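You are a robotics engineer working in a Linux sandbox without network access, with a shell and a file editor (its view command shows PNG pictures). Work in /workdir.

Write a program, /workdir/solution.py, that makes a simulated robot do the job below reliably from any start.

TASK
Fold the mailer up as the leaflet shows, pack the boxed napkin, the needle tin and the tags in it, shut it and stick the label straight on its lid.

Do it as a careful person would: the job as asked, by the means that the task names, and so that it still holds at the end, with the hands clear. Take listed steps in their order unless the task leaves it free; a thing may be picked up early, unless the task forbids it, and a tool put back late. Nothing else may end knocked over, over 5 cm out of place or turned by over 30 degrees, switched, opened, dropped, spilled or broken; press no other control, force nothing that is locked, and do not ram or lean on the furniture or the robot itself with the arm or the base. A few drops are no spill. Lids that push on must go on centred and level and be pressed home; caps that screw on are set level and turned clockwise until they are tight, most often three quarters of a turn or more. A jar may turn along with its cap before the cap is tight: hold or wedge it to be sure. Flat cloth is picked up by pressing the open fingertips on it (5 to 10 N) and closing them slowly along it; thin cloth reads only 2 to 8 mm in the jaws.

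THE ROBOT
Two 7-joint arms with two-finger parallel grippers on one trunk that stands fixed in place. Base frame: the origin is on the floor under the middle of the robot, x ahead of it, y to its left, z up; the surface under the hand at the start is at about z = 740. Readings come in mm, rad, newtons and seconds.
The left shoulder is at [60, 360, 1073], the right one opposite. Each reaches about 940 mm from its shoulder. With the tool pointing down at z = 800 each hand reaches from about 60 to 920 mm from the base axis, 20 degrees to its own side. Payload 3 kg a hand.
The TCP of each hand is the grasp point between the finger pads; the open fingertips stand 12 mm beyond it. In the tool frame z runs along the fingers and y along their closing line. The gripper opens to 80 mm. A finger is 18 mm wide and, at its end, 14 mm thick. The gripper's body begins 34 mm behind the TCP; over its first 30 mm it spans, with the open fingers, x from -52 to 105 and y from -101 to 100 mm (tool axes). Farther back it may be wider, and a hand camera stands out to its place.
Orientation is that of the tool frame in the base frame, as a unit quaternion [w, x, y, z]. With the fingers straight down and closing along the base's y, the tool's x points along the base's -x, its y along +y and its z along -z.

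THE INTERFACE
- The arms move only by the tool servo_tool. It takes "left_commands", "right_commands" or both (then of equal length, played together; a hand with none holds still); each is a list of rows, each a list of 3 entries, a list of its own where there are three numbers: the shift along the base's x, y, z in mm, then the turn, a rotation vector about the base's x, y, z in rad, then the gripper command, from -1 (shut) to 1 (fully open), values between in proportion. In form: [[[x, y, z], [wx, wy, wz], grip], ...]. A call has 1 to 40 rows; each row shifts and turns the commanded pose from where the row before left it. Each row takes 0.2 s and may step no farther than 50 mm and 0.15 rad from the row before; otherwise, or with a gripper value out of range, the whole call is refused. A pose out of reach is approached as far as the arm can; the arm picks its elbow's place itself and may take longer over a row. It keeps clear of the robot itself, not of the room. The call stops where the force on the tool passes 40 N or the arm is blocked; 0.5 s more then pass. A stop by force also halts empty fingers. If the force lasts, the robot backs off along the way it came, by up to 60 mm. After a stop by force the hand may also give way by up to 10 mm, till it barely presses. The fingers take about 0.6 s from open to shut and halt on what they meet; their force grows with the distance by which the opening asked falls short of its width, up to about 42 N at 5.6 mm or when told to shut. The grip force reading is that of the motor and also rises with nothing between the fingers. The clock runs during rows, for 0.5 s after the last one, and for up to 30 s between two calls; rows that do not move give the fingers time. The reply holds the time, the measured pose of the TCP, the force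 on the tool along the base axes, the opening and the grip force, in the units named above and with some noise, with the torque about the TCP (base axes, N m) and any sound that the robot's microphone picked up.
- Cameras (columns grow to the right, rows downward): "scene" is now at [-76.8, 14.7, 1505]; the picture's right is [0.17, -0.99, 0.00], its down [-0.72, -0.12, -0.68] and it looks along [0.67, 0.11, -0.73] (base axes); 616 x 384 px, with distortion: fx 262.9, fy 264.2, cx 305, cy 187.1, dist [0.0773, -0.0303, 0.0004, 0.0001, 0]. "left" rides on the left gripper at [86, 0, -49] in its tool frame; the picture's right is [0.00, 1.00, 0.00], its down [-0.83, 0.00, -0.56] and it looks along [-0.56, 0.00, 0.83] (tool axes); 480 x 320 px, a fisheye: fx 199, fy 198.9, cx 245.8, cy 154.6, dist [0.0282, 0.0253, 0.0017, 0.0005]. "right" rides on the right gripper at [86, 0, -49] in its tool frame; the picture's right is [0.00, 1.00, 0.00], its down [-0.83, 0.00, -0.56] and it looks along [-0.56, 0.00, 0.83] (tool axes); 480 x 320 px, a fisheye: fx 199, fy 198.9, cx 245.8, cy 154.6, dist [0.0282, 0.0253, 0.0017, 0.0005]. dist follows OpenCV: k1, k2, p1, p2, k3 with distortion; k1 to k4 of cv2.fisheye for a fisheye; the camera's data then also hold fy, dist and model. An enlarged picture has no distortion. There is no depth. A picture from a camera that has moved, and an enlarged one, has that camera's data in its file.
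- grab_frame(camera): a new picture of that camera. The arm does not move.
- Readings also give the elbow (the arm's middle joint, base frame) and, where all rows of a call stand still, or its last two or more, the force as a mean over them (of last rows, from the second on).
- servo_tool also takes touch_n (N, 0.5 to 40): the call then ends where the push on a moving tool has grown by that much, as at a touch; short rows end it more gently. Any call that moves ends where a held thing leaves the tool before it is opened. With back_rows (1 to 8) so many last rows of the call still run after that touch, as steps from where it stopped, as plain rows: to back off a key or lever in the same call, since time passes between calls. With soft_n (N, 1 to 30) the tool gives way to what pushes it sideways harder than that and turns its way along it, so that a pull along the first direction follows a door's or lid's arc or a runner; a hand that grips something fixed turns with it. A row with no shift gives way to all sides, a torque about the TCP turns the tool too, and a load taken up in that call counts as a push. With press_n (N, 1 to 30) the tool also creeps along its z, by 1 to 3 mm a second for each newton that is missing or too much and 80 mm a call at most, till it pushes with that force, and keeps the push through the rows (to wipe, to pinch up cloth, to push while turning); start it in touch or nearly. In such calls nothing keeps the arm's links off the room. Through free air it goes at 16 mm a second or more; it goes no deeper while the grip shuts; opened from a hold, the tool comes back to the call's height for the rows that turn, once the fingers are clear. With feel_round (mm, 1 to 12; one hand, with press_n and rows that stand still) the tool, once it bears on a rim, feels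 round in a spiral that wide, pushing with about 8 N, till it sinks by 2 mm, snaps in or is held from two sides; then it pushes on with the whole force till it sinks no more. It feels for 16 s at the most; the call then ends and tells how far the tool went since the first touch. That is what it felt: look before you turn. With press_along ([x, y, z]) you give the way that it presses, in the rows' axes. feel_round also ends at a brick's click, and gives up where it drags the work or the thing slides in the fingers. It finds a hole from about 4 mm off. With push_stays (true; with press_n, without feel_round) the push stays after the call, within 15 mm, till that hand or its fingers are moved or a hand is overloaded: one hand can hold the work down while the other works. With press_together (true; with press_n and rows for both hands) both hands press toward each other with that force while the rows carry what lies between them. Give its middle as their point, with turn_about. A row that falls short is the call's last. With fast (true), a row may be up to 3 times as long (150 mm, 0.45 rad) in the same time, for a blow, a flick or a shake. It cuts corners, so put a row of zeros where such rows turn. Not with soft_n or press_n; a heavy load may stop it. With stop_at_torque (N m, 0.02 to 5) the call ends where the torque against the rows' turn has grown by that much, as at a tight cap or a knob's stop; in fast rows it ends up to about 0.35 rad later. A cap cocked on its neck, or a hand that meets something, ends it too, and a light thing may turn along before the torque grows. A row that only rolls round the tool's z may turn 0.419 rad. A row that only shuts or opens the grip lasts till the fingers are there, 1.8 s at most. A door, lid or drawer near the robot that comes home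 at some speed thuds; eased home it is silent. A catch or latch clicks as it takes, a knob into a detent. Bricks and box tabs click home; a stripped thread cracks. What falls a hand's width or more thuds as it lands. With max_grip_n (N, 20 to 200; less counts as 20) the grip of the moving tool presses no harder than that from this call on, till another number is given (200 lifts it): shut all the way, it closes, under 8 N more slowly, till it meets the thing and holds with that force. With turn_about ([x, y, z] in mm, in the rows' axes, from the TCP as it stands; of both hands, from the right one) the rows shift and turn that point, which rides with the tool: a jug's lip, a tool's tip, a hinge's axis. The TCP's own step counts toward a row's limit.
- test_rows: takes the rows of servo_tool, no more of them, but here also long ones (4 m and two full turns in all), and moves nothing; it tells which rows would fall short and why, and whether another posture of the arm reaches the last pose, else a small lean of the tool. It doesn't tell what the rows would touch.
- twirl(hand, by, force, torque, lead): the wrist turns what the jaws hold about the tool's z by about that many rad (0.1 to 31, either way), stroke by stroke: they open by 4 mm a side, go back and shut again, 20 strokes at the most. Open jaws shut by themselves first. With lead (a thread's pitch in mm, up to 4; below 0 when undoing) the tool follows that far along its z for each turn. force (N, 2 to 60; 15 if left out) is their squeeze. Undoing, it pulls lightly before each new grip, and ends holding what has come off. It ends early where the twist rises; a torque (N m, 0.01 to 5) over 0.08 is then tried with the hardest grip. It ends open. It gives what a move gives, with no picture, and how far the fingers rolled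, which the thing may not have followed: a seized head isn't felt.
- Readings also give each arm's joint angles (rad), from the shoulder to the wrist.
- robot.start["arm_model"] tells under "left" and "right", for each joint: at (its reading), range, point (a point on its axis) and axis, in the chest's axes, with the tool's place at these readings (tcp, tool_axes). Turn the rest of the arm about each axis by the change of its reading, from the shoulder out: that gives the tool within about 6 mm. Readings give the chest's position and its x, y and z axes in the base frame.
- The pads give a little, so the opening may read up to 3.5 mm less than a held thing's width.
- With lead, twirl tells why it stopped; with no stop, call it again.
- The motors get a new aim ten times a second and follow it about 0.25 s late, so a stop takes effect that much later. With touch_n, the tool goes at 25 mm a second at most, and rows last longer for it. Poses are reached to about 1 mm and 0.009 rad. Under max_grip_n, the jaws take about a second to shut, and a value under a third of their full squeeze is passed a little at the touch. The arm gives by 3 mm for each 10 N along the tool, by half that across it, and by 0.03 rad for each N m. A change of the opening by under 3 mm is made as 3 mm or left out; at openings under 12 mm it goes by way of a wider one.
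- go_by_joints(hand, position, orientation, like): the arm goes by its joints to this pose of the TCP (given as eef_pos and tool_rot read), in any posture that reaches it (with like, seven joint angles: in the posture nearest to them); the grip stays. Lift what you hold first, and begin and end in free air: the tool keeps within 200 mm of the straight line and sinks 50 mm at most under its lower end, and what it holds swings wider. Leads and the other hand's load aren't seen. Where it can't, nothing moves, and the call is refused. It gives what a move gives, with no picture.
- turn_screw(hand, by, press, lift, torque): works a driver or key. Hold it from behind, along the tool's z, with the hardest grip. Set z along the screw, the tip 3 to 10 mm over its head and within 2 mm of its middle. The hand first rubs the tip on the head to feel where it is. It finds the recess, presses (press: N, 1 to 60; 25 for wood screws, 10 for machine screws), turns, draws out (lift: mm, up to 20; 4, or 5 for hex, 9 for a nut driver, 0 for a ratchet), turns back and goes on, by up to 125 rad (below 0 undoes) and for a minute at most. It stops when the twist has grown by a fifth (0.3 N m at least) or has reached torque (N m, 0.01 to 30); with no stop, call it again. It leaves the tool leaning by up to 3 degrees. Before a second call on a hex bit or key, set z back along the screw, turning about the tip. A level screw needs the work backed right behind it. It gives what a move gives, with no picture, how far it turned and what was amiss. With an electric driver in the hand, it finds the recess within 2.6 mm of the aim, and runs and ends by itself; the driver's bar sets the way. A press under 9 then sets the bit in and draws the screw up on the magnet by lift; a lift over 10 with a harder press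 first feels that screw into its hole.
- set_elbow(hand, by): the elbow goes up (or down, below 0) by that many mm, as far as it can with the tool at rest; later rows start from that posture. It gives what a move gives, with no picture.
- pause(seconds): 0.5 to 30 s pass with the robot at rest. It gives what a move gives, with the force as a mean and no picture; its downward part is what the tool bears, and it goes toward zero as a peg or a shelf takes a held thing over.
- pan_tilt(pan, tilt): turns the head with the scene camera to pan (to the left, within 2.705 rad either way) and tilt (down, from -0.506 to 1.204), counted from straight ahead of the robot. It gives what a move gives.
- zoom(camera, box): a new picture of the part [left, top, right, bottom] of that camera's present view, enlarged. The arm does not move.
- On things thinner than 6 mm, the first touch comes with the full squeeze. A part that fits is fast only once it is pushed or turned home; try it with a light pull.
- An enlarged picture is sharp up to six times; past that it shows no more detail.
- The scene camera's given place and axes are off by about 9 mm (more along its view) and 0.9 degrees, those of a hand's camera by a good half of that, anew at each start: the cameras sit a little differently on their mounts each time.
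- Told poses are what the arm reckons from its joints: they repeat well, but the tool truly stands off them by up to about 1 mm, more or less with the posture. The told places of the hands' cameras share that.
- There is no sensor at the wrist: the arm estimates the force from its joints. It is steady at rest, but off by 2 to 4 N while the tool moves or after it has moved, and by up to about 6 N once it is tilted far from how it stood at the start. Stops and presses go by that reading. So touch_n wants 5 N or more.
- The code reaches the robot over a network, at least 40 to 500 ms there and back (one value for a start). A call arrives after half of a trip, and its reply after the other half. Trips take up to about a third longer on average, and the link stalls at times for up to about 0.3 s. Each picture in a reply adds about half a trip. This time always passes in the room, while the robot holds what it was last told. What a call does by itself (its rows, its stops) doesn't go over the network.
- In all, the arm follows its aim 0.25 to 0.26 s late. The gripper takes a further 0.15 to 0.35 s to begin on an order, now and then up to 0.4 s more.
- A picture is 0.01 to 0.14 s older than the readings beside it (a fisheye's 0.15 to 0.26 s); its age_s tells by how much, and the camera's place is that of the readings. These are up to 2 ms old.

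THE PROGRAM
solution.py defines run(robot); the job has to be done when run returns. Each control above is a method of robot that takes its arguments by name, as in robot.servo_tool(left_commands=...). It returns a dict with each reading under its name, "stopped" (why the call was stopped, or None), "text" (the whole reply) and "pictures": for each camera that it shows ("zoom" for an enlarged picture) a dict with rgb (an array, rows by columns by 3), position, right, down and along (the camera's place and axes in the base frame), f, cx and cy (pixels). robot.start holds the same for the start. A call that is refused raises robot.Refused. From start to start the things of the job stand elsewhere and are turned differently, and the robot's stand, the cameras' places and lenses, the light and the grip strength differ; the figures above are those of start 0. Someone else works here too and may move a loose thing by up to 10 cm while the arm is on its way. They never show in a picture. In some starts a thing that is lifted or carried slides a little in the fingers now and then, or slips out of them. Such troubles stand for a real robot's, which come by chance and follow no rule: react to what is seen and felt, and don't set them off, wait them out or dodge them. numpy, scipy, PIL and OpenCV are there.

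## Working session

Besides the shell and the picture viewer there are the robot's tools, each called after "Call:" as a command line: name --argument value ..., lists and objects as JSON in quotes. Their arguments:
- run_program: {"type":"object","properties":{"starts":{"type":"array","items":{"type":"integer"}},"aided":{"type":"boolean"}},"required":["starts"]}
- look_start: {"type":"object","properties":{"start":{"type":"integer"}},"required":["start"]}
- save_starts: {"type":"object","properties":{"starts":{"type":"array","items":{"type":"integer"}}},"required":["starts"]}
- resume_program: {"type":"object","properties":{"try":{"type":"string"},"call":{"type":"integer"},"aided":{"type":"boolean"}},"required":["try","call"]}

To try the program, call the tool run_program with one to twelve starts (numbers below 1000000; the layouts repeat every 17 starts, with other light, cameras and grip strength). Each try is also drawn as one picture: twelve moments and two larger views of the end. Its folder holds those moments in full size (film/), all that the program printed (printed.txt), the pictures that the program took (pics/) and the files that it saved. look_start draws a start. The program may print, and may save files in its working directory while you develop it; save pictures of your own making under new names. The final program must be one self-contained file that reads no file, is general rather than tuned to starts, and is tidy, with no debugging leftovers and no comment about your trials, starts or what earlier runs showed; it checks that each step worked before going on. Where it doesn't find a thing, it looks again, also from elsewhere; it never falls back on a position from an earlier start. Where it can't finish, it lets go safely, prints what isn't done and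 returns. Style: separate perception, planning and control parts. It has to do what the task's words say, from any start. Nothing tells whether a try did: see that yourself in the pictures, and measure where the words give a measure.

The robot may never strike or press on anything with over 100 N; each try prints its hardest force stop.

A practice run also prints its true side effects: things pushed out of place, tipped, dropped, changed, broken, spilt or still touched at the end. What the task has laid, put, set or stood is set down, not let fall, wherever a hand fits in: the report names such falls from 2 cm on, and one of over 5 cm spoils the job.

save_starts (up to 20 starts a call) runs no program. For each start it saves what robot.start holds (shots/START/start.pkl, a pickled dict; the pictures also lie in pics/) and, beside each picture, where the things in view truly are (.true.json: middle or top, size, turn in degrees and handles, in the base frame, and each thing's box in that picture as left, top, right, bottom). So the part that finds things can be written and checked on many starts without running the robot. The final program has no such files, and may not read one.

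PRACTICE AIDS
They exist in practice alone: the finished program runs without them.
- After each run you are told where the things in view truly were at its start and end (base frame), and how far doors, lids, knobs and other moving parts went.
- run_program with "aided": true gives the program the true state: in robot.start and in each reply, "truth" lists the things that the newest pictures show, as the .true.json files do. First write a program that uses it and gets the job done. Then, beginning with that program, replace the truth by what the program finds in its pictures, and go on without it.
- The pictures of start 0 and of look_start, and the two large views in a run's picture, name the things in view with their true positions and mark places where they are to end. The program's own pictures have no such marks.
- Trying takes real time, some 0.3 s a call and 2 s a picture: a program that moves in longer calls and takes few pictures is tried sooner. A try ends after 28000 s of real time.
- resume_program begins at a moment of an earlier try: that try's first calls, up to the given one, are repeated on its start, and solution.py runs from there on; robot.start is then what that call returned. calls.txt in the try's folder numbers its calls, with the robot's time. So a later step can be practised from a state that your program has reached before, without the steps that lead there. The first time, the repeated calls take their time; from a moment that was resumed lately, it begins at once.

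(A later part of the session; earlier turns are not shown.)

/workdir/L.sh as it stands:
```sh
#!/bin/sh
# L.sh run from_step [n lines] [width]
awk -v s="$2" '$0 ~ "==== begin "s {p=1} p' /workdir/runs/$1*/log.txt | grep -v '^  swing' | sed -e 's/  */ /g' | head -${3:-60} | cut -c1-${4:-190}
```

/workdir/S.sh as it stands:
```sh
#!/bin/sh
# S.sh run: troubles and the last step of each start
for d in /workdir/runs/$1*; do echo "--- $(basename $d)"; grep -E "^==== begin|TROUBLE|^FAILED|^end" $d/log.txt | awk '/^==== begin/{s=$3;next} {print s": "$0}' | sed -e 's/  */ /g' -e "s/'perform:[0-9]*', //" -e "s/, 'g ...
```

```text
truly, at the end (base frame, mm): mailer middle [531.0, 207.0, 741.0], turned -90.0 degrees; label middle [533.0, 189.0, 806.0], turned -90.0 degrees; label feeder middle [619.0, -346.0, 783.0], turned 178.0 degrees; order board middle [622.0, -250.0, 743.0], turned 178.0 degrees; mailer left wall top middle [530.0, 292.0, 807.0], turned to 80.7 degrees (shut 90.0, open 0.0); mailer left outer wall middle [530.0, 295.0, 774.0], turned to 89.6 degrees (shut 90.0, open 0.0); mailer left inner wall middle [530.0, 288.0, 776.0], turned to 98.6 degrees (shut 90.0, open 0.0); mailer left lid wing middle [532.0, 282.0, 781.0], turned to 95.6 degrees (shut 90.0, open 0.0); mailer lid middle [531.0, 207.0, 804.0], turned to 91.5 degrees (shut 90.0, open 0.0); mailer front wall middle [479.0, 207.0, 774.0], turned to 89.2 degrees (shut 90.0, open 0.0); mailer tuck flap middle [482.0, 207.0, 773.0], turned to 88.1 degrees (shut 90.0, open 0.0)
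truly, parts that move: mailer left outer wall turns from 90 (shut) to 0 (open) degrees: -0 at the start, -3.5 to 90.4 on the way, 89.6 at the end; mailer left back ear turns from 90 (shut) to 0 (open) degrees: 0 at the start, -45.4 to 152.6 on the way, 89.5 at the end; mailer back wall turns from 90 (shut) to 0 (open) degrees: -0 at the start, -0.1 to 152.5 on the way, 91.1 at the end; mailer left wall top turns from 90 (shut) to 0 (open) degrees: -0 at the start, -1.3 to 83.4 on the way, 80.7 at the end; mailer left front ear turns from 90 (shut) to 0 (open) degrees: -0 at the start, -64.1 to 155.9 on the way, 89.5 at the end; mailer front wall turns from 90 (shut) to 0 (open) degrees: 0 at the start, 0 to 157.7 on the way, 89.2 at the end; mailer left inner wall turns from 90 (shut) to 0 (open) degrees: -0 at the start, -28.1 to 154.4 on the way, 98.6 at the end; mailer left lid wing turns from 90 (shut) to 0 (open) degrees: 0 at the start, 0 to 171.3 on the way, 95.6 at the end
end r1629 F89.2 B91.1 L92 T88 lo90 lt81 li99 lfe90 lbe90 lw96 ro90 rt89 ri90 rfe90 rbe90 rw96  napkin(4,5,11)y1.0 le tin(2,4,27)y1.0 tags(1,4,43)y0.0 label(20,7,66)y0.0t3

start 64: the program ran to its end; ended at 1354 s after 789 calls; force stops 0; side effects: none; picture: runs/110_start64/film.png
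truly, at the start (base frame, mm): mailer middle [556.0, 215.0, 741.0], turned -70.0 degrees; boxed napkin middle [547.0, -271.0, 754.0], turned -108.0 degrees; mailer inside top [559.0, 216.0, 743.0], turned -70.0 degrees; needle tin middle [488.0, -198.0, 754.0], turned -115.0 degrees; tags middle [455.0, -288.0, 754.0], turned -106.0 degrees; label middle [636.0, -304.0, 821.0], turned -110.0 degrees; order board middle [589.0, -286.0, 743.0], turned -110.0 degrees; label feeder middle [679.0, -319.0, 783.0], turned -110.0 degrees; mailer right back ear middle [669.0, 141.0, 741.0], turned to 0.0 degrees (shut 90.0, open 0.0); mailer back wall middle [635.0, 243.0, 741.0], turned to -0.0 degrees (shut 90.0, open 0.0); mailer right outer wall middle [596.0, 101.0, 741.0], turned to -0.0 degrees (shut 90.0, open 0.0); mailer right lid wing middle [746.0, 175.0, 741.0], turned to 0.0 degrees (shut 90.0, open 0.0); mailer lid middle [712.0, 270.0, 741.0], turned to -0.0 degrees (shut 90.0, open 0.0); mailer right wall top middle [608.0, 67.0, 741.0], turned to -0.0 degrees (shut 90.0, open 0.0); mailer right inner wall middle [620.0, 34.0, 741.0], turned to -0.0 degrees (shut 90.0, open 0.0); mailer right front ear middle [514.0, 86.0, 741.0], turned to -0.0 degrees (shut 90.0, open 0.0)
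truly, at the end (base frame, mm): mailer middle [528.0, 206.0, 741.0], turned -90.0 degrees; label middle [530.0, 187.0, 806.0], turned -90.0 degrees; order board middle [589.0, -286.0, 743.0], turned -110.0 degrees; label feeder middle [679.0, -319.0, 783.0], turned -110.0 degrees; mailer left wall top middle [528.0, 291.0, 807.0], turned to 88.3 degrees (shut 90.0, open 0.0); mailer left outer wall middle [528.0, 295.0, 774.0], turned to 89.6 degrees (shut 90.0, open 0.0); mailer left inner wall middle [528.0, 288.0, 775.0], turned to 91.1 degrees (shut 90.0, open 0.0); mailer left lid wing middle [530.0, 281.0, 781.0], turned to 96.2 degrees (shut 90.0, open 0.0); mailer lid middle [528.0, 206.0, 804.0], turned to 91.5 degrees (shut 90.0, open 0.0); mailer front wall middle [476.0, 206.0, 774.0], turned to 89.2 degrees (shut 90.0, open 0.0); mailer tuck flap middle [479.0, 206.0, 773.0], turned to 88.1 degrees (shut 90.0, open 0.0)
truly, parts that move: mailer right back ear turns from 90 (shut) to 0 (open) degrees: 0 at the start, -28.5 to 157.7 on the way, 89.5 at the end; mailer back wall turns from 90 (shut) to 0 (open) degrees: -0 at the start, -0.1 to 154.4 on the way, 91.1 at the end; mailer right outer wall turns from 90 (shut) to 0 (open) degrees: -0 at the start, -1 to 90.5 on the way, 89.7 at the end; mailer right lid wing turns from 90 (shut) to 0 (open) degrees: 0 at the start, 0 to 172 on the way, 95.2 at the end; mailer lid turns from 90 (shut) to 0 (open) degrees: -0 at the start, -140 to 91.5 on the way, 91.5 at the end; mailer right wall top turns from 90 (shut) to 0 (open) degrees: -0 at the start, -0.2 to 81.8 on the way, 78.6 at the end; mailer right inner wall turns from 90 (shut) to 0 (open) degrees: -0 at the start, -27.8 to 154.5 on the way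, 100.7 at the end; mailer right front ear turns from 90 (shut) to 0 (open) degrees: -0 at the start, -55.6 to 163.1 on the way, 89.7 at the end
end r1638 F89.2 B91.1 L92 T88 lo90 lt88 li91 lfe89 lbe90 lw96 ro90 rt79 ri101 rfe90 rbe90 rw95  napkin(-3,0,11)y-1.0 le tin(1,0,27)y0.0 tags(3,-1,43)y0.0 label(21,1,66)y0.0t3

start 67: the program ran to its end; ended at 1510 s after 840 calls; force stops 2, the hardest at 40 N; side effects: none; picture: runs/110_start67/film.png
truly, at the start (base frame, mm): mailer middle [473.0, 327.0, 741.0], turned -77.0 degrees; boxed napkin middle [489.0, -129.0, 754.0], turned -113.0 degrees; mailer inside top [477.0, 328.0, 743.0], turned -77.0 degrees; needle tin middle [437.0, -51.0, 754.0], turned -120.0 degrees; tags middle [396.0, -138.0, 754.0], turned -111.0 degrees; label middle [575.0, -170.0, 821.0], turned -115.0 degrees; label feeder middle [616.0, -189.0, 783.0], turned -115.0 degrees; mailer front wall middle [392.0, 308.0, 741.0], turned to 0.0 degrees (shut 90.0, open 0.0); order board middle [529.0, -148.0, 743.0], turned -115.0 degrees; mailer back wall middle [555.0, 346.0, 741.0], turned to -0.0 degrees (shut 90.0, open 0.0); mailer right outer wall middle [500.0, 209.0, 741.0], turned to -0.0 degrees (shut 90.0, open 0.0); mailer left outer wall middle [446.0, 445.0, 741.0], turned to -0.0 degrees (shut 90.0, open 0.0); mailer right front ear middle [417.0, 204.0, 741.0], turned to -0.0 degrees (shut 90.0, open 0.0); mailer left front ear middle [368.0, 413.0, 741.0], turned to -0.0 degrees (shut 90.0, open 0.0); mailer right back ear middle [578.0, 241.0, 741.0], turned to 0.0 degrees (shut 90.0, open 0.0); mailer left back ear middle [529.0, 450.0, 741.0], turned to 0.0 degrees (shut 90.0, open 0.0)
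truly, at the end (base frame, mm): mailer middle [466.0, 202.0, 741.0], turned -90.0 degrees; label middle [468.0, 181.0, 806.0], turned -90.0 degrees; label feeder middle [616.0, -189.0, 783.0], turned -115.0 degrees; order board middle [529.0, -148.0, 743.0], turned -115.0 degrees; mailer left wall top middle [466.0, 287.0, 806.0], turned to 90.6 degrees (shut 90.0, open 0.0); mailer left outer wall middle [466.0, 291.0, 774.0], turned to 89.6 degrees (shut 90.0, open 0.0); mailer left inner wall middle [466.0, 283.0, 775.0], turned to 88.7 degrees (shut 90.0, open 0.0); mailer left lid wing middle [467.0, 276.0, 781.0], turned to 96.9 degrees (shut 90.0, open 0.0); mailer lid middle [466.0, 202.0, 804.0], turned to 91.5 degrees (shut 90.0, open 0.0); mailer front wall middle [414.0, 202.0, 774.0], turned to 89.2 degrees (shut 90.0, open 0.0); mailer tuck flap middle [417.0, 202.0, 773.0], turned to 88.1 degrees (shut 90.0, open 0.0)
truly, parts that move: mailer front wall turns from 90 (shut) to 0 (open) degrees: 0 at the start, 0 to 154.7 on the way, 89.2 at the end; mailer back wall turns from 90 (shut) to 0 (open) degrees: -0 at the start, -0.1 to 148.5 on the way, 91.2 at the end; mailer right outer wall turns from 90 (shut) to 0 (open) degrees: -0 at the start, -0.5 to 90.5 on the way, 89.6 at the end; mailer left outer wall turns from 90 (shut) to 0 (open) degrees: -0 at the start, -2.6 to 90.5 on the way, 89.6 at the end; mailer right front ear turns from 90 (shut) to 0 (open) degrees: -0 at the start, -54.6 to 161.9 on the way, 89.6 at the end; mailer left front ear turns from 90 (shut) to 0 (open) degrees: -0 at the start, -54.6 to 164.1 on the way, 89.4 at the end; mailer right back ear turns from 90 (shut) to 0 (open) degrees: 0 at the start, -13.8 to 151.6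 on the way, 89.5 at the end; mailer left back ear turns from 90 (shut) to 0 (open) degrees: 0 at the start, -28.5 to 149.4 on the way, 89.5 at the end
Trying to pack the tags: a swing was stopped: stopped (right hand): the held thing left the tool; the commanded pose is now the measured one.
end r1866 F89.2 B91.2 L92 T88 lo90 lt91 li89 lfe89 lbe90 lw97 ro90 rt91 ri88 rfe90 rbe90 rw93  napkin(-3,5,11)y2.0 le tin(-2,5,27)y1.0 tags(-2,2,43)y0.0 label(20,6,66)y0.0t3
```

```bash
cd /workdir; ./S.sh 110 170 | grep -v "^[a-z_]*: end" | grep -v "go_by_joints was refused" | cut -c1-170; for s in 58 59; do ./L.sh 110_start$s left_inner_wall 200 200 | awk '/TROUBLE/{print; exit} {print}' | cut -c1-180; done
```

```text
--- 110_start51
--- 110_start52
napkin: TROUBLE ('the boxed napkin is not in the fingers',) ['napkin:2256', '_stow:2247', '_set_in:2219', '_check_hold:2183'] F90.4 B89.3 L-87 T66 lo90 lt79 li100 lfe90 l
--- 110_start53
--- 110_start54
needle_tin: TROUBLE ('the needle tin is not in the fingers',) ['needle_tin:2259', '_stow:2247', '_set_in:2219', '_check_hold:2183'] F89.0 B88.8 L-87 T66 lo90 lt89 li90 lf
needle_tin: TROUBLE ('a swing was stopped: stopped (right hand): the held thing left the tool; the commanded pose is now the measured one',) ['needle_tin:2259', '_stow:22
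--- 110_start55
--- 110_start58
left_inner_wall: TROUBLE ('the blank did not follow the hands',) ['left_inner_wall:1928', '_single:1921', '_begin:1914', 'bring:1861'] 
--- 110_start59
left_inner_wall: TROUBLE ('the blank did not follow the hands',) ['left_inner_wall:1928', '_single:1921', '_begin:1914', 'bring:1861'] 
--- 110_start60
--- 110_start62
tags: TROUBLE ('the tags does not show in the box',) ['tags:2262', '_stow:2252'] F89.1 B88.9 L-87 T66 lo90 lt81 li99 lfe90 lbe90 lw96 ro90 rt80 ri99 rfe90 rbe90 rw98
--- 110_start63
--- 110_start64
--- 110_start67
tags: TROUBLE ('a swing was stopped: stopped (right hand): the held thing left the tool; the commanded pose is now the measured one',) ['tags:2262', '_stow:2247', '_set_i
==== begin left_inner_wall
 hover:1615 t57 l at(-150,64,175) lag(0,0,0) F(-1,1,0) w0 r at(144,-70,175) lag(0,0,0) F(1,-1,0) w0 | 
 SEE see:1682 2 (623,247,-88) sup 341 mis 0.01 err[0.6 0. ] yaw-0.2 
 approach:1623 t61 l at(-150,64,35) lag(-1,0,0) F(-1,0,-1) w0 r at(143,-69,36) lag(-1,0,1) F(0,-2,1) w0 | 
 SEE see:1682 2 (623,247,-88) sup 227 mis 0.00 err[0.9 0. ] yaw-0.2 
 approach:1625 t65 l at(-150,64,10) lag(-1,0,0) F(0,0,-1) w0 r at(144,-69,10) lag(0,1,0) F(0,-1,1) w0 | 
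 touch_table:1771 t66 l at(-150,64,3) lag(-1,-1,0) F(2,-2,-2) w0 r at(144,-69,3) lag(-1,0,0) F(0,-2,2) w0 | 
 touch_table:1772 t68 l at(-150,64,0) lag(-1,0,2) F(1,-3,2) w0 r at(143,-69,1) lag(-1,0,3) F(2,-3,6) w0 | 
 touch_table:1778 t69 l at(-150,64,1) lag(-1,-1,0) F(1,-2,-2) w0 r at(144,-69,2) lag(-1,0,0) F(0,-2,1) w0 | 
 bring:1856 t70 l at(-150,64,1) lag(-1,-1,0) F(1,-2,-2) w0 r at(144,-69,2) lag(-1,0,1) F(0,-2,1) w0 | 
 slide:1833 t75 l at(-114,-46,2) lag(0,0,0) F(-3,2,-2) w0 r at(173,-191,1) lag(0,0,0) F(2,-2,0) w0 | 
 ! bring:1858 ['heard: thud']
 bring:1858 t77 l at(-149,64,175) lag(0,-1,0) F(1,-1,-1) w0 r at(143,-68,175) lag(-1,2,0) F(1,0,0) w0 | 
 SEE see:1682 2 (488,224,-86) sup 306 mis 0.00 err[1.6 0. ] yaw-0.0 
 TROUBLE ('the blank did not follow the hands',) ['perform:2447', 'left_inner_wall:1928', '_single:1921', '_begin:1914', 'bring:1861'] 
==== begin left_inner_wall
 hover:1615 t59 l at(-144,70,175) lag(0,0,0) F(1,0,0) w0 r at(144,-49,178) lag(0,0,0) F(2,-1,2) w0 | 
 SEE see:1682 2 (631,235,-38) sup 373 mis 0.01 err[ 1. -1.1] yaw0.5 
 approach:1623 t63 l at(-144,69,35) lag(0,0,0) F(1,1,0) w0 r at(144,-49,38) lag(0,0,0) F(0,-1,1) w0 | 
 SEE see:1682 2 (631,235,-37) sup 323 mis 0.02 err[ 0.5 -1.2] yaw0.5 
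 approach:1625 t67 l at(-144,70,10) lag(0,0,0) F(0,0,1) w0 r at(144,-49,14) lag(0,0,1) F(1,-3,1) w0 | 
 touch_table:1771 t68 l at(-144,70,3) lag(0,0,0) F(0,1,1) w0 r at(144,-49,6) lag(0,0,0) F(0,-4,1) w0 | 
 ! touch_table:1772 ['stopped in row 4 (left hand): the force on the tool passed its limit at 40 N (the readings are from after the stop); the commanded pose is now the mea']
 STOP touch_table:1772 stopped in row 4 (left hand): the force on the tool passed its limit a
 touch_table:1772 t74 l at(-144,70,0) lag(0,0,2) F(-1,0,4) w0 r at(144,-48,4) lag(0,0,3) F(-1,-5,5) w0 | 
 touch_table:1778 t75 l at(-144,69,1) lag(0,0,0) F(1,0,-1) w0 r at(144,-49,4) lag(0,0,0) F(-1,-3,0) w0 | 
 bring:1856 t76 l at(-144,69,1) lag(0,0,0) F(1,0,-1) w0 r at(144,-49,5) lag(0,0,-1) F(-1,-3,1) w0 | 
 slide:1833 t84 l at(-144,110,1) lag(0,1,0) F(-1,1,-1) w0 r at(-75,-194,5) lag(0,0,0) F(0,0,1) w0 | 
 bring:1858 t87 l at(-144,69,175) lag(0,0,0) F(0,0,-2) w0 r at(144,-49,178) lag(0,0,-1) F(2,0,0) w0 | 
 SEE see:1682 2 (528,261,-86) sup 50 mis 0.85 err[28.2 51.6] yaw26.8 
 SEE see:1685 3 (528,262,-86) sup 55 mis 0.88 err[28.2 52.2] yaw27.0 
 SEE see:1687 3 (582,239,-60) sup 484 mis 0.01 err[ 1.5 -1. ] yaw0.6 
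 TROUBLE ('the blank did not follow the hands',) ['perform:2447', 'left_inner_wall:1928', '_single:1921', '_begin:1914', 'bring:1861'] 
```

View /workdir/runs/110_start54/film.png

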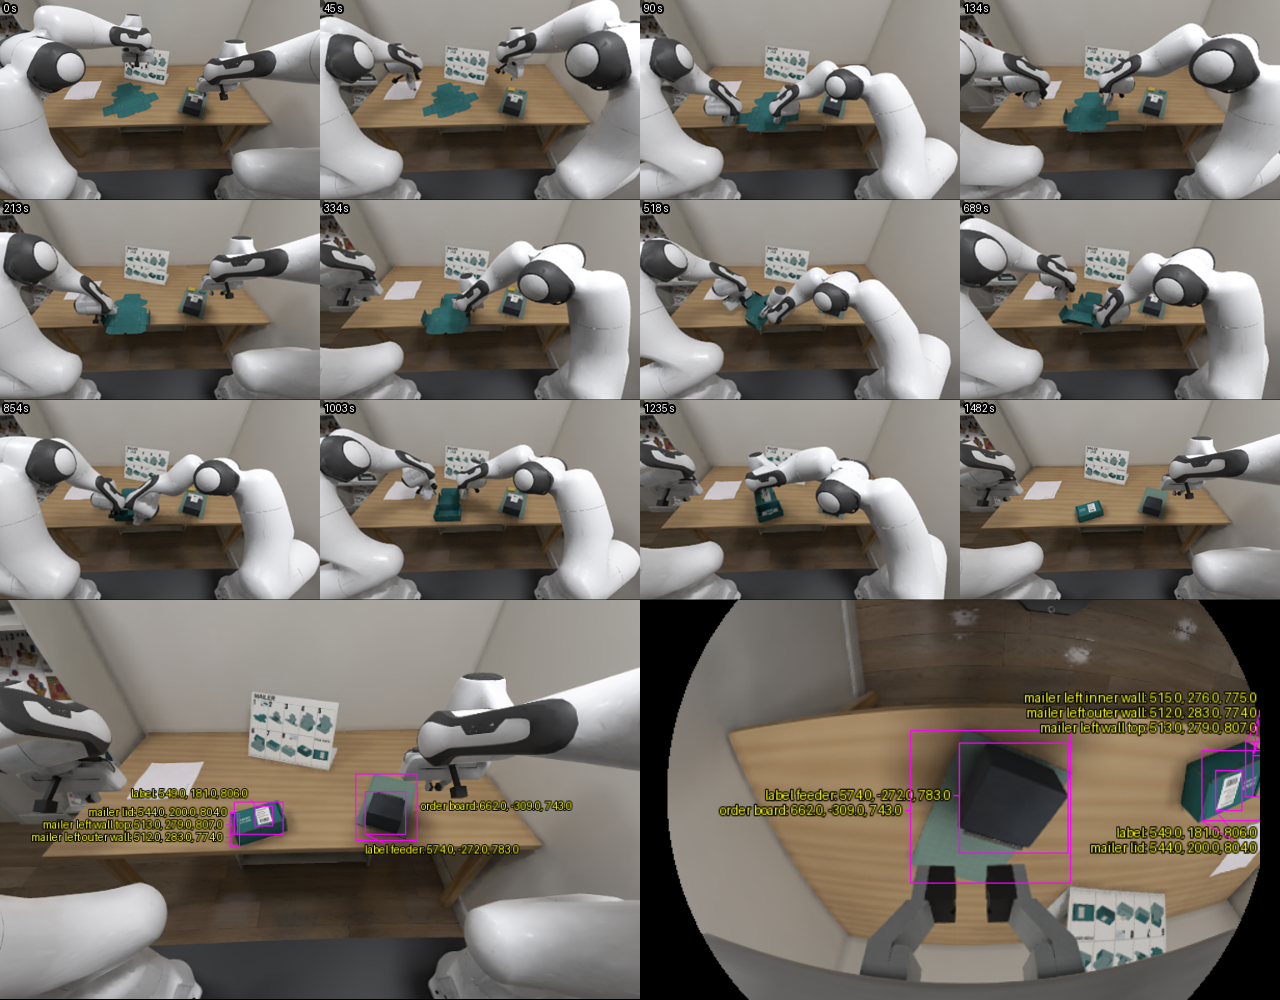

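```bash
cd /workdir && wc -l src/*.py && cat build.sh && cat src/p7_job.py
```

```text
   261 src/p1_geometry.py
   335 src/p2_perception.py
   136 src/p3_planning.py
   474 src/p4_moves.py
   178 src/p5_planner.py
   162 src/p6_control.py
   592 src/p7_job.py
   254 src/p8_rest.py
    83 src/p9_run.py
  2475 total
#!/bin/sh
# build.sh [dev]: concatenate the parts into solution.py
cd /workdir; cat src/p[0-9]*.py > prog.py; cp prog.py solution.py
[ "$1" = dev ] && cat >> solution.py <<'X'


exec(compile(open('/workdir/dev.py').read(), '/workdir/dev.py', 'exec'))
X
python3 -m py_compile solution.py


# =============================================================================
# Control: the job
# =============================================================================

TRAVEL_HEIGHT = 175.0
PARKED = {"left": touching((420, 560, 280), tool(-90)), "right": touching((440, -330, 280), tool(-90))}
NEARBY = grid(np.arange(-120, 121, 8), np.arange(-120, 121, 8), np.arange(-30, 31, 5))
FOLD_SPREAD, FOUND, CLEAR = 7.0, 0.3, 0.48


class Eyes:
    """Takes the pictures."""

    def __init__(self, motion):
        self.motion = motion
        pictures = motion.robot.start["pictures"]
        self.cameras = {name: Camera(pictures[name]) for name in ("scene", *HANDS)}
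        self.scene = View(self.cameras["scene"], pictures["scene"])

    def views(self, *names):
        self.motion.pause(0.5)
        views = [View(self.cameras[name], self.motion.call("grab_frame", camera=name)["pictures"][name])
                 for name in names]
        if "scene" in names:
            self.scene = views[names.index("scene")]
        return views

    def enlarged(self, point, radius):
        """A new picture of the scene round a point."""
        rows, columns = self.scene.shape
        half = radius * self.scene.scale(point) * np.array([1.3, 0.85])
        middle = self.scene.project(point)
        box = np.clip([middle - half, middle + half], 0, (columns, rows)).ravel()
        picture = self.motion.call("zoom", camera="scene", box=[int(v) for v in box])["pictures"]["zoom"]
        return View(self.cameras["scene"], picture, self.scene)


class Bench:
    """What is known of the table, and the ways of looking and moving that all the steps share."""

    def __init__(self, robot):
        self.motion = Motion(robot)
        self.eyes = Eyes(self.motion)
        self.mailer, self.folds, self.seen_folds = None, {}, {}
        self.things, self.planner, self.fixed = {}, None, set()
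        self.source = None

    # --- travelling ---

    def hover(self, poses, frame=None):
        """Bring hands over their poses and a hand with none out of the way."""
        motion = self.motion
        motion.frame = frame or self.mailer
        motion.rise(HANDS, TRAVEL_HEIGHT)
        over = {hand: pose.raised(max(0, TRAVEL_HEIGHT - lowest(pose))) for hand, pose in poses.items()}
        apart = {hand: motion.frame.axes.T @ (0, -80 * side, 0) for hand, side in SIDES.items()}
        ends = {hand: motion.frame.local(BASE.place(pose)) for hand, pose in PARKED.items()}
        ends.update({hand: pose.shifted(*apart[hand] * (len(over) - 1)) for hand, pose in over.items()})
        if motion.hands_close():
            motion.go({hand: motion.aim(hand).shifted(*apart[hand]) for hand in HANDS})
        gaps = {hand: np.linalg.norm(ends[hand].position - motion.aim(OTHER[hand]).position) for hand in HANDS}
        for hand in sorted(HANDS, key=gaps.get, reverse=True):
            if np.abs(ends[hand].position - motion.aim(hand).position).max() > 1 or not np.allclose(
                    ends[hand].axes, motion.aim(hand).axes, atol=0.01):
                motion.swing(hand, ends[hand])
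        if over:
            motion.go(over)

    def approach(self, poses, gap):
        """Bring hands to a gap above their poses on the mailer, looking twice on the way."""
        for _ in range(3):
            self.hover(poses)
            if self.see(*poses) > 25:
                continue
            self.motion.go({hand: pose.raised(gap + 25) for hand, pose in poses.items()}, step=25)
            if self.see(*poses, known=300) < 12:
                self.motion.go({hand: pose.raised(gap) for hand, pose in poses.items()}, step=12)
                return
        raise Trouble("the mailer does not stay where it was seen")

    # --- looking ---

    def _overview(self):
        """A view of the table that shows the blank and the order board, and their places in it."""
        self.hover({}, BASE)
        for head in (None, (0.0, 0.85), (0.3, 0.75)):
            if head:
                self.motion.call("pan_tilt", pan=head[0], tilt=head[1])
            scene, = self.eyes.views("scene")
            blank, (board, score) = find_blank(scene), find_board([scene])
            if blank and score > FOUND:
                return scene, blank, board
        raise Trouble("the blank or the order board is not in sight")

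    def survey(self):
        """Find the blank, calibrate the cameras on it and map the table."""
        scene, blank, board = self._overview()
        middle = blank.to_base((0, 50, 0))
        views = [self.eyes.enlarged(middle, 300)]
        stations = [("left", spin, middle[:2] + shift, height) for spin, shift, height in (
            (-170, (-20, 120), 250), (-90, (-90, 0), 200), (-10, (-40, -70), 230))]
        stations += [("right", spin, np.minimum(middle[:2] + shift, (600, 150)), height) for spin, shift, height in (
            (0, (-30, -180), 240), (-90, (-110, -110), 200))]
        stations.append(("right", -150, np.minimum(board.frame.origin[:2] + (0, 110), (640, 50)), 260))
        for hand, spin, place, height in stations:
            self.hover({hand: touching((*place, height), tool(spin), 80)}, BASE)
            views += self.eyes.views(hand)
        rough = fit_mailer(views[1:4], blank, {}, reaches=(60, 40, 25))
        seen = fit_mailer(views, rough.frame, {}, calibrate=self.eyes.cameras.values(),
                          reaches=(55, 25, 14, 8, 5, 3, 3))
        if seen.support < 500 or seen.misfit > 0.05:
            raise Trouble("the views of the blank do not agree")
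        board, score = find_board([scene, views[-1]])
        if score < FOUND:
            raise Trouble("the views of the order board do not agree")
        self.mailer = seen.frame
        self.planner = Planner(self.motion.arms, Room(scene, [scene, *views], seen.frame, board), self.things)
        label = Block(board.frame.moved(0, 50), LABEL_WIDTH, LABEL_LENGTH, FEEDER_TOP, FEEDER_TOP)
        self.things.update({"board": board, "label": label, "feeder": feeder_under(label)})
        close = [self.eyes.enlarged(board.frame.origin, 230), views[-1]]
        for name, size in ITEMS.items():
            anywhere = Block(board.frame.moved(0, -80), *size, BOARD_TOP, BOARD_TOP + ITEM_HEIGHT)
            self.things[name] = find_block(close, name, anywhere, span=150, turns=90)[0]

    def _loose(self):
        return {name: FOLD_SPREAD for name, angle in self.folds.items() if angle and name not in self.fixed}

    def see(self, *hands, known=0):
        """Look at the mailer, with more cameras and a wider search if need be. Gives how far off it was.

        Unless it has moved, its earlier place counts like so many known points of its outline.
        """
        views = self.eyes.views(*hands)
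        seen = fit_mailer(views, self.mailer, self.folds, self._loose())
        if not seen.trusted or seen.support < 200 and seen.frame.offset(self.mailer) > 12:
            views = views + [self.eyes.enlarged(self.mailer.to_base((0, 40, 30)), 330)]
            seen = fit_mailer(views, self.mailer, self.folds, self._loose())
        if not seen.trusted:
            seen = fit_mailer(views, search_mailer(views, self.folds, self.mailer + NEARBY), self.folds, self._loose())
        if not seen.trusted:
            seen = fit_mailer(views[-1:], seen.frame, self.folds, self._loose())
            if not seen.trusted or seen.support < 70:
                raise Trouble("the mailer does not look as it should")
        offset = seen.frame.offset(self.mailer)
        self.mailer = self.motion.frame = seen.frame.toward(self.mailer, (offset < 12) * known / (known + seen.support))
        self.seen_folds = seen.folds
        return offset

    def look_out(self, point, spin=-90.0, height=250.0):
        """The right hand's view of a spot from above."""
        shoulder = self.motion.arms["right"].shoulder[:2]
        way = point[:2] - (rz(spin) @ (0, 60, 0))[:2] - shoulder
        place = shoulder + unit(way) * np.clip(np.linalg.norm(way), 380, 690)
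        self.hover({"right": touching((place[0], max(place[1], -430), height), tool(spin), 80)}, BASE)
        return self.eyes.views("right")

    def _spot(self, views, name, span):
        """Note where a thing shows outside the mailer: at its old place, or clearly better somewhere else."""
        ignored = panels(self.mailer, self.folds, 10)
        near = find_block(views, name, self.things[name], ignored=ignored)
        block = find_block(views, name, self.things[name], span, 90 if name in ITEMS else 45, ignored)[0]
        far = find_block(views, name, resting(block, self.things["board"]) if name in ITEMS else block, ignored=ignored)
        if far[1] > max(CLEAR, near[1] + 0.15) or near[1] > FOUND:
            self.things[name] = (far if far[1] > max(CLEAR, near[1] + 0.15) else near)[0]
            return True
        return False

    def search(self, name):
        """Look for a thing, from more than one side if need be, and with it for the items round it."""
        for spin, span in ((-90, 130), (-150, 130), (-30, 320)):
            views = self.look_out(self.things[name].frame.origin, spin)
            if self._spot(views, name, span):
                for other in ITEMS.keys() & self.things.keys() - {name}:
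                    self._spot(views, other, 110)
                return True
        return False

    def find_label(self):
        if not self.search("label"):
            raise Trouble("the label cannot be found")
        label = self.things["label"]
        self.things["feeder"] = feeder_under(label)
        self.things["board"] = self.things["board"]._replace(frame=label.frame.moved(0, -50))

    def still_there(self, name, refine=True):
        """Look at a thing with the right hand, and note its exact place if it has not moved."""
        thing = self.things[name]
        block, score = find_block(self.eyes.views("right"), name, thing)
        along, across, _ = np.abs(thing.frame.to_local(block.frame.origin)) - 3 * refine
        if score > FOUND and refine:
            self.things[name], self.motion.frame = block, block.frame
        return score > FOUND and along < 4 + thing.length / 15 and across < 11

    def likeliest(self, views, stages):
        """Which of the stages, each a set of folds, fits the views best."""
        return int(np.argmax([agreement(views, self.mailer, {**self.folds, **stage}) for stage in stages]))

    def confirm(self, *parts):
        """Check that each part of the card looks most like the first of its stages, the folded one."""
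        self.motion.rise(HANDS, TRAVEL_HEIGHT)
        views = self.eyes.views(*HANDS)
        for part in parts:
            if self.likeliest(views, part):
                raise Trouble(f"the {next(iter(part[0]))} is not folded")

    def reassess(self, *parts):
        """After a mishap, find the mailer again, and the stages that its parts are at."""
        self.hover({})
        views = [self.eyes.enlarged(self.mailer.to_base((0, 40, 30)), 330)]
        self.hover({"left": touching((-90, 30, 260), tool(-90))})
        views += self.eyes.views("left")
        for _ in range(2):
            self.mailer = search_mailer(views, self.folds, self.mailer + NEARBY)
            self.mailer = fit_mailer(views, self.mailer, self.folds).frame
            for part in parts:
                self.folds.update(part[self.likeliest(views, part)])

    # --- touching and sliding ---

    def touch_table(self, poses):
        """Ease fingertips from above onto the table. Gives each hand's height at which they just clear it."""
        motion = self.motion
        motion.go({hand: pose.raised(3) for hand, pose in poses.items()}, step=4)
        motion.go({hand: pose.raised(-2.2) for hand, pose in poses.items()}, step=1.5)

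        def heights():
            return {hand: motion.where(hand, (0, 0, 0))[2] - pose.position[2] for hand, pose in poses.items()}

        floors = {hand: np.clip(height, -0.8, 2.5) for hand, height in heights().items()}
        motion.go({hand: [pose.raised(floors[hand] + gap) for gap in (1.5, 1)] for hand, pose in poses.items()},
                  step=1.5)
        return {hand: 2 * floors[hand] + 1.7 - height for hand, height in heights().items()}

    def bear_down(self, hand, pose, against=(0, 0, 0), force=20.0):
        """Press from just above a pose, braced in a direction. The arm's give has to be offset toward its shoulder."""
        motion = self.motion
        shoulder = unit(motion.frame.to_local(motion.arms[hand].shoulder) * (1, 1, 0))
        down = np.array([0, 0, -1.0]) + 0.33 * shoulder + 0.28 * np.array(against)
        motion.go({hand: pose.raised(3)}, step=4)
        idle = motion.force(hand)[2]
        motion.go({hand: [pose, pose.shifted(*6 * down)]}, step=1.5)
        more = np.clip((force - (motion.force(hand)[2] - idle)) / 2.6, 0, 7)
        if more > 1:
            motion.go({hand: pose.shifted(*(6 + more) * down)}, step=1.5)

    def pinch(self, hand):
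        self.motion.grip(hand, 0)
        if self.motion.width(hand) < 0.8:
            raise Trouble("the fingers missed the card")

    def let_go(self, hand, width=40.0):
        self.motion.grip(hand, width)
        self.motion.go({hand: self.motion.aim(hand).drawn_back(45)}, step=20)

    def withdraw(self):
        """Let go of the card and lift the hands clear. A thing that is being carried stays in the hand."""
        motion = self.motion
        motion.go({hand: motion.aim(hand).shifted(*motion.lag(hand)) for hand in HANDS}, step=3, slack=np.inf)
        for hand in HANDS:
            if lowest(motion.aim(hand)) < 140 and not (hand == "right" and self.source):
                width = motion.width(hand)
                squeezing = motion.aim(hand).width < width - 0.8
                self.let_go(hand, max(width + 16 * squeezing, 28 * (width > 0.8)))
        lift = TRAVEL_HEIGHT - min(lowest(motion.aim(hand)) for hand in HANDS)
        if lift > 2 and motion.hands_close():
            motion.go({hand: motion.aim(hand).raised(lift) for hand in HANDS}, step=12)
        motion.rise(HANDS, TRAVEL_HEIGHT, step=12)

    def pick(self):
        """Note where the right hand has taken a thing."""
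        self.source = self.motion.aims["right"], self.motion.joints("right")

    def put_back(self):
        """Set what the right hand carries down where it was taken."""
        motion, (pose, joints) = self.motion, self.source
        motion.frame, self.source = BASE, None
< truncated lines 299-304 >
...hat have it."""
        motion, start = self.motion, self.mailer
        way = [start.toward(goal, share) for share in np.linspace(0, 1, 8)[1:]]
        motion.go({hand: [start.local(frame.place(motion.aim(hand))) for frame in way] for hand in hands},
                  step=step, turn_step=0.06, pinching=hands[0] if len(hands) == 1 else None)
        self.mailer = motion.frame = goal

    def take_hold(self, hand, pose):
        self.approach({hand: pose}, 45)
        self.motion.go({hand: pose}, step=15)
        self.pinch(hand)

    def bring(self, task):
        """Slide the mailer to where the task is best done."""
        goal = self.planner.placement(task, self.folds, self.mailer)
        if goal is self.mailer:
            return
        if handles(self.folds):
            hand, pose = self.planner.carrier(self.mailer, goal, handles(self.folds))
            self.take_hold(hand, pose)
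            self.slide([hand], goal)
            self.let_go(hand, pose.width)
        else:
            poses = self.planner.cage(self.mailer, goal)
            self.approach(poses, 10)
            heights = self.touch_table(poses)
            self.motion.go({hand: pose.raised(heights[hand] + 0.4) for hand, pose in poses.items()}, step=1)
            self.slide(HANDS, goal, step=8)
            self.motion.rise(HANDS, TRAVEL_HEIGHT)
            self.see(*HANDS)
            if self.mailer.offset(goal) > 25:
                raise Trouble("the blank did not follow the hands")


class Folding:
    """Folds the blank into an open box."""

    WORK = Frame(500, 210, -90)

    def __init__(self, bench):
        self.bench, self.motion, self.folds = bench, bench.motion, bench.folds
        self.done = set()

    def _feel_edge(self, hand, flap):
        """Set the fingertips on the table and against a flat flap's edge. Gives their height and the flap as felt."""
        motion = self.motion
        height = self.bench.touch_table({hand: flap.at_edge(0, -8, 0)})[hand]
        motion.go({hand: flap.at_edge(0, -3.5, height)}, step=1.5)
        for push in (3, 5, 7, 9):
            motion.go({hand: flap.at_edge(0, push, height)}, step=1)
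            lag = motion.lag(hand) @ flap.outward
            if lag > 2.5:
                break
        return height, flap.shifted(np.clip(push - lag - 0.3, -4, 6))

    def _lift(self, crease):
        """Raise a flat flap by friction on its edge, in two strokes, and get the fingers behind it."""
        motion, hand = self.motion, crease.hand
        for push in (5.3, 6.5, 7.5):
            height, flap = self._feel_edge(hand, crease.flap)
            for top in (28, 50):
                motion.go({hand: flap.at_edge(0, push, height)}, step=1)
                motion.go({hand: flap.stroke(top, push, height)}, step=8)
                motion.go({hand: [flap.off_edge(angle) for angle in np.linspace(top, 6, 4)]}, step=15)
                if top < 50:
                    motion.go({hand: [flap.at_edge(0, -8, height), flap.at_edge(0, -3.5, height)]}, step=2)
            motion.go({hand: crease._replace(flap=flap).sweep()}, step=8)
            if self.bench.likeliest(self.bench.eyes.views(hand), stages(crease.panel, 0, 75)):
                return
            motion.go({hand: [flap.off_edge(angle) for angle in (75, 55, 35, 15)] + [flap.at_edge(0, -9, 10)]}, step=12)
            self.bench.see(*HANDS)
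        raise Trouble(f"the {crease.panel} would not lift")

    def _fold_over(self, crease):
        self._lift(crease)
        self.motion.go({crease.hand: crease.over()}, step=8)
        self.folds[crease.panel] = crease.rest

    def _check_place(self, *hands):
        """A flap is not folded as far as it should be if the mailer has given way."""
        if self.bench.see(*hands, known=150) > 20:
            raise Trouble("the mailer has slid from under the hands")

    def _begin(self, crease, task):
        self.bench.bring(task)
        self.bench.approach(crease.ready(), 10)
        self.bench.bear_down(OTHER[crease.hand], crease.hold, crease.flap.outward)
        self._fold_over(crease)

    def _single(self, panel, task, seconds):
        crease = CREASES[panel]
        self._begin(crease, task)
        self.motion.pause(seconds)
        self.motion.go({crease.hand: crease.release()}, step=10)
        self.motion.rise(HANDS, TRAVEL_HEIGHT)
        self._check_place(*HANDS)

    def left_inner_wall(self):
        self._single("left inner", crease_task(self.WORK, "left inner", "right inner"), 5)

    def right_inner_wall(self):
        self._single("right inner", crease_task(self.WORK, "left inner", "right inner"), 5)

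    def wings(self):
        motion, right, left = self.motion, CREASES["right wing"], CREASES["left wing"]
        self._begin(right, crease_task(self.WORK, "right wing", "left wing"))
        motion.go({"right": right.pressed(5, 8)}, step=2)
        self.folds["right wing"] = 175
        motion.go({"left": [motion.aim("left").raised(15), left.flap.at_edge(0, -8, 60), left.flap.at_edge(0, -9, 12)]})
        self._check_place("left")
        self._fold_over(left)
        motion.pause(12)
        motion.go({"left": left.release(), "right": right.release()}, step=10)
        self.folds["right wing"] = right.rest

    def tuck_flap(self):
        self._single("tuck", crease_task(Frame(490, 210, -35), "tuck"), 8)

    def _take_wing(self):
        """The left hand pinches its wing. Gives the angles that the back wall, the lid and the hand are at."""
        bench, motion = self.bench, self.motion
        start = self.folds.get("back", 0), self.folds.get("lid", 0), 0
        motion.rise(["left"], 120)
        motion.swing("left", on_wing(*start, -72, 125))
        motion.go({"left": on_wing(*start, -72, 85, 50)})
        self._check_place("left")
        start = bench.seen_folds.get("back", 0), bench.seen_folds.get("lid", 0), 0
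        motion.go({"left": on_wing(*start, -72, 32, 50)}, step=20)
        motion.go({"left": on_wing(*start, -74, 22, 50)}, step=1)
        bench.pinch("left")
        return start

    def _pin_front(self):
        self.motion.go({"right": CREASES["front"].pressed(4, 6).shifted(y=-4)}, step=2)
        self.folds["front"] = 154

    def front_and_back(self):
        """The right hand folds the front wall and pins it while the left one folds back wall and lid into a Z."""
        motion, front = self.motion, CREASES["front"]
        if self.folds.get("front", 0) < 60:
            self._begin(front, back_task())
            self._pin_front()
            start = self._take_wing()
        else:
            self.bench.bring(back_task())
            self.bench.approach({"right": front.flap.on_face(55, 48, front.leans[0])}, 0)
            start = self._take_wing()
            motion.go({"right": front.over()}, step=8)
            self._pin_front()
        motion.go({"left": wing_path(start, *Z_CREASING, Z_HALF)}, step=4, turn_step=0.05, pinching="left")
        motion.go({"right": front.release()}, step=6)
        motion.go({"right": [FRONT_STOP.pose(-14, 11, 30), FRONT_STOP.pose(-2.5, 11, 30)]}, step=3)
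        motion.go({"left": wing_path(Z_HALF, *Z_FOLDING)}, step=4, turn_step=0.05, slack=20, pinching="left")
        folded = on_wing(*Z_FOLDING[-1])
        for further in (6, 11, 15, 19):
            if motion.force("left")[1] < 18:
                motion.go({"left": folded.shifted(y=-further)}, step=1.5, slack=25)
        motion.pause(12)
        motion.go({"left": folded}, step=3, slack=25)
        motion.go({"left": wing_path(*Z_RETURN)}, step=6, turn_step=0.05)
        self.bench.let_go("left")
        motion.go({"right": FRONT_STOP.pose(-20, 12, 30)})
        self.folds.update({"front": 90, "back": 85, "lid": -88, "left wing": 90})
        self.folds.update({f"{hand} {end} ear": -20 for hand in HANDS for end in ("front", "back")})

    def _ears(self, hand):
        """One hand folds both ears of its side while the other holds the far inner wall."""
        bench, motion, holder = self.bench, self.motion, OTHER[hand]
        ears = [ear for ear in (Ear(hand, "back"), Ear(hand, "front"))
                if ear.panel not in self.done or self.folds[ear.panel] < 0]
        if not ears:
            return
        goal = bench.planner.placement(ears_task(hand), self.folds, bench.mailer)
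        bench.take_hold(holder, on_inner_wall(holder, width=50))
        bench.slide([holder], goal)
        motion.go({holder: [on_inner_wall(holder, lean) for lean in (6, 12)]}, step=3, turn_step=0.07)
        motion.swing(hand, ears[0].ready().raised(120))
        motion.go({hand: ears[0].ready().raised(100)})
        bench.see(hand)
        for ear in ears:
            motion.go({hand: ear.ready().raised(110)})
            motion.go({hand: ear.ready()}, step=20)
            motion.go({hand: ear.close_in()}, step=5)
            motion.go({hand: ear.inward()}, turn_step=0.1)
            motion.go({hand: ear.over()}, step=4, slack=4.5)
            motion.pause(6)
            motion.go({hand: ear.release()}, step=10)
            motion.rise([hand], 150)
            self.folds.update({ear.panel: 92, ear.wall: ear.wall_rest})
            self.done.add(ear.panel)
        motion.go({holder: on_inner_wall(holder)}, step=3, turn_step=0.07)
        bench.let_go(holder)

    def right_ears(self):
        self._ears("right")

    def left_ears(self):
        self._ears("left")

    def _draw_back_wall(self, hand, back, lid):
        """Draw the back wall upright by a wing, so that its ears lie under the wall tops."""
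        motion = self.motion
        grip = wing_grip(hand, back, lid)
        motion.go({hand: [grip.raised(75), grip]}, step=20)
        self.bench.pinch(hand)
        upright = motion.aim(hand).shifted(y=-65 * cos(back), z=2)
        motion.go({hand: [upright.shifted(y=-3), upright.shifted(y=2)]}, step=2)

    def _raise_wall(self, hand, side):
        """Crease the outer wall by its inner wall, and let it spring back half way."""
        motion = self.motion
        motion.go({hand: [side.lift(0, 0, 50).raised(110), side.lift(0, 0, 50)]}, step=20)
        self.bench.pinch(hand)
        motion.go({hand: side.raising()[:4]}, step=5, turn_step=0.07, slack=9, pinching=hand)
        motion.go({hand: side.raising()[4:]}, step=5, turn_step=0.07, pinching=hand)
        self.folds.update({hand + " outer": 48, hand + " inner": 15})
        motion.pause(8)
        motion.go({hand: [side.lift(72, -15), side.lift(54, 0)]}, step=5, turn_step=0.06)
        motion.go({hand: [side.lift(54, 0, width) for width in (20, 40, 40, 40)] + [side.lift(54, 0, 40, 85)]}, step=15)

    def _roll_in(self, hand, side):
        """Bring the inner wall down over the ears, with a finger on either side of the double wall."""
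        motion = self.motion
        if self.folds[hand + " outer"] > 80:
            motion.go({hand: [side.straddling()[0].raised(60), *side.straddling()]}, step=6)
        elif self.folds[hand + " inner"] > 40:
            motion.go({hand: side.regaining()}, step=6)
        else:
            motion.go({hand: side.behind()}, step=20)
            motion.go({hand: side.rolling()}, step=6)
            motion.go({hand: side.straddling()}, step=4)
        self.folds.update({hand + " outer": 51, hand + " top": 40, hand + " inner": 62})
        motion.go({hand: side.squeezing()})

    def _press_tab(self, hand, side):
        """Squeeze the inner wall flat on the ears, rocking its tab over the slot, and press it down with the palm."""
        motion = self.motion
        for lean in (-2, -5, -1, -6):
            motion.go({hand: side.palm(75, lean, 0)}, step=1, turn_step=0.02)
            motion.grip(hand, 4)
            if motion.width(hand) < 11.5:
                break
        motion.grip(hand, 8)
        for height in (70, 67, 64, 61, 58, 56, 54, 52):
            if np.linalg.norm(motion.force(hand)) < 31:
                motion.go({hand: side.palm(height, -3, 8)}, step=1, slack=22)
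        motion.pause(3)
        motion.go({hand: side.palm(70, -2, 8)}, step=2)

    def _change_hold(self, hand, side):
        """The other hand goes over from the front wall to the back one."""
        motion, holder = self.motion, OTHER[hand]
        self.bench.let_go(holder)
        motion.go({holder: [motion.aim(holder).shifted(x=-40 * side.side, z=60),
                            touching((-135 * side.side, 60, 160), tool(), 50)]}, step=25)
        motion.grip(hand, 15)
        self._draw_back_wall(holder, 80, -88)

    def _lock(self, hand, side):
        """Press the tab till it clicks.

        The wall's top catches on an end wall that leans in, and on the ear of one that leans far out.
        So before each press the other hand eases its end wall along y, or changes its hold.
        """
        motion, holder, clicks = self.motion, OTHER[hand], self.motion.clicks
        for ease in (-2.5, -2.5, 3.5) if "back" in self.bench.fixed else (-2.5, None, 3.5, -5):
            if ease:
                motion.go({holder: motion.aim(holder).shifted(y=ease)}, step=1)
            else:
                self._change_hold(hand, side)
            self._press_tab(hand, side)
            if motion.clicks > clicks:
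                return

    def _side(self, hand):
        """One hand locks its wall while the other holds the front wall."""
        bench, motion, side, holder = self.bench, self.motion, Side(hand), OTHER[hand]
        clicks, stood = motion.clicks, self.folds.get(hand + " outer", 0) > 80
        bench.bring(side_task(hand))
        bench.approach({hand: side.lift(0, 0, 50).raised(60), holder: side.front_hold(80, 50).drawn_back(60)}, 0)
        motion.go({holder: side.front_hold(80, 50)}, step=20)
        motion.go({holder: [side.front_hold(*way) for way in ((83, 30), (86, 20), (88, 10), (91, 0))]}, step=2)
        bench.pinch(holder)
        motion.go({holder: side.front_hold().raised(-3)}, step=2)
        self.folds["front"] = 90
        if self.folds["back"] < 80:
            self._draw_back_wall(hand, bench.seen_folds["back"], bench.seen_folds["lid"])
            motion.go({hand: motion.aim(hand).shifted(y=4)}, step=2)
            bench.let_go(hand)
            motion.rise([hand], 140)
            self.folds["back"] = 84
        if self.folds.get(hand + " outer", 0) < 25:
            self._raise_wall(hand, side)
        self._roll_in(hand, side)
        self._lock(hand, side)
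        motion.go({hand: [side.palm(72, 0, 26)] * 3 + [side.palm(150, 0, 26).shifted(x=3 * side.side)]}, step=15)
        bench.let_go(holder)
        if motion.clicks == clicks and not stood:
            raise Trouble("the tab has not clicked")
        bench.confirm(stages(hand + " outer", 89.5, 51))
        locked = ["front", "back", *(f"{hand} {part}" for part in ("outer", "top", "inner", "front ear", "back ear"))]
        self.folds.update(dict.fromkeys(locked, 89.5))
        bench.fixed.update(locked)

    def left_side(self):
        self._side("left")

    def right_side(self):
        self._side("right")
```

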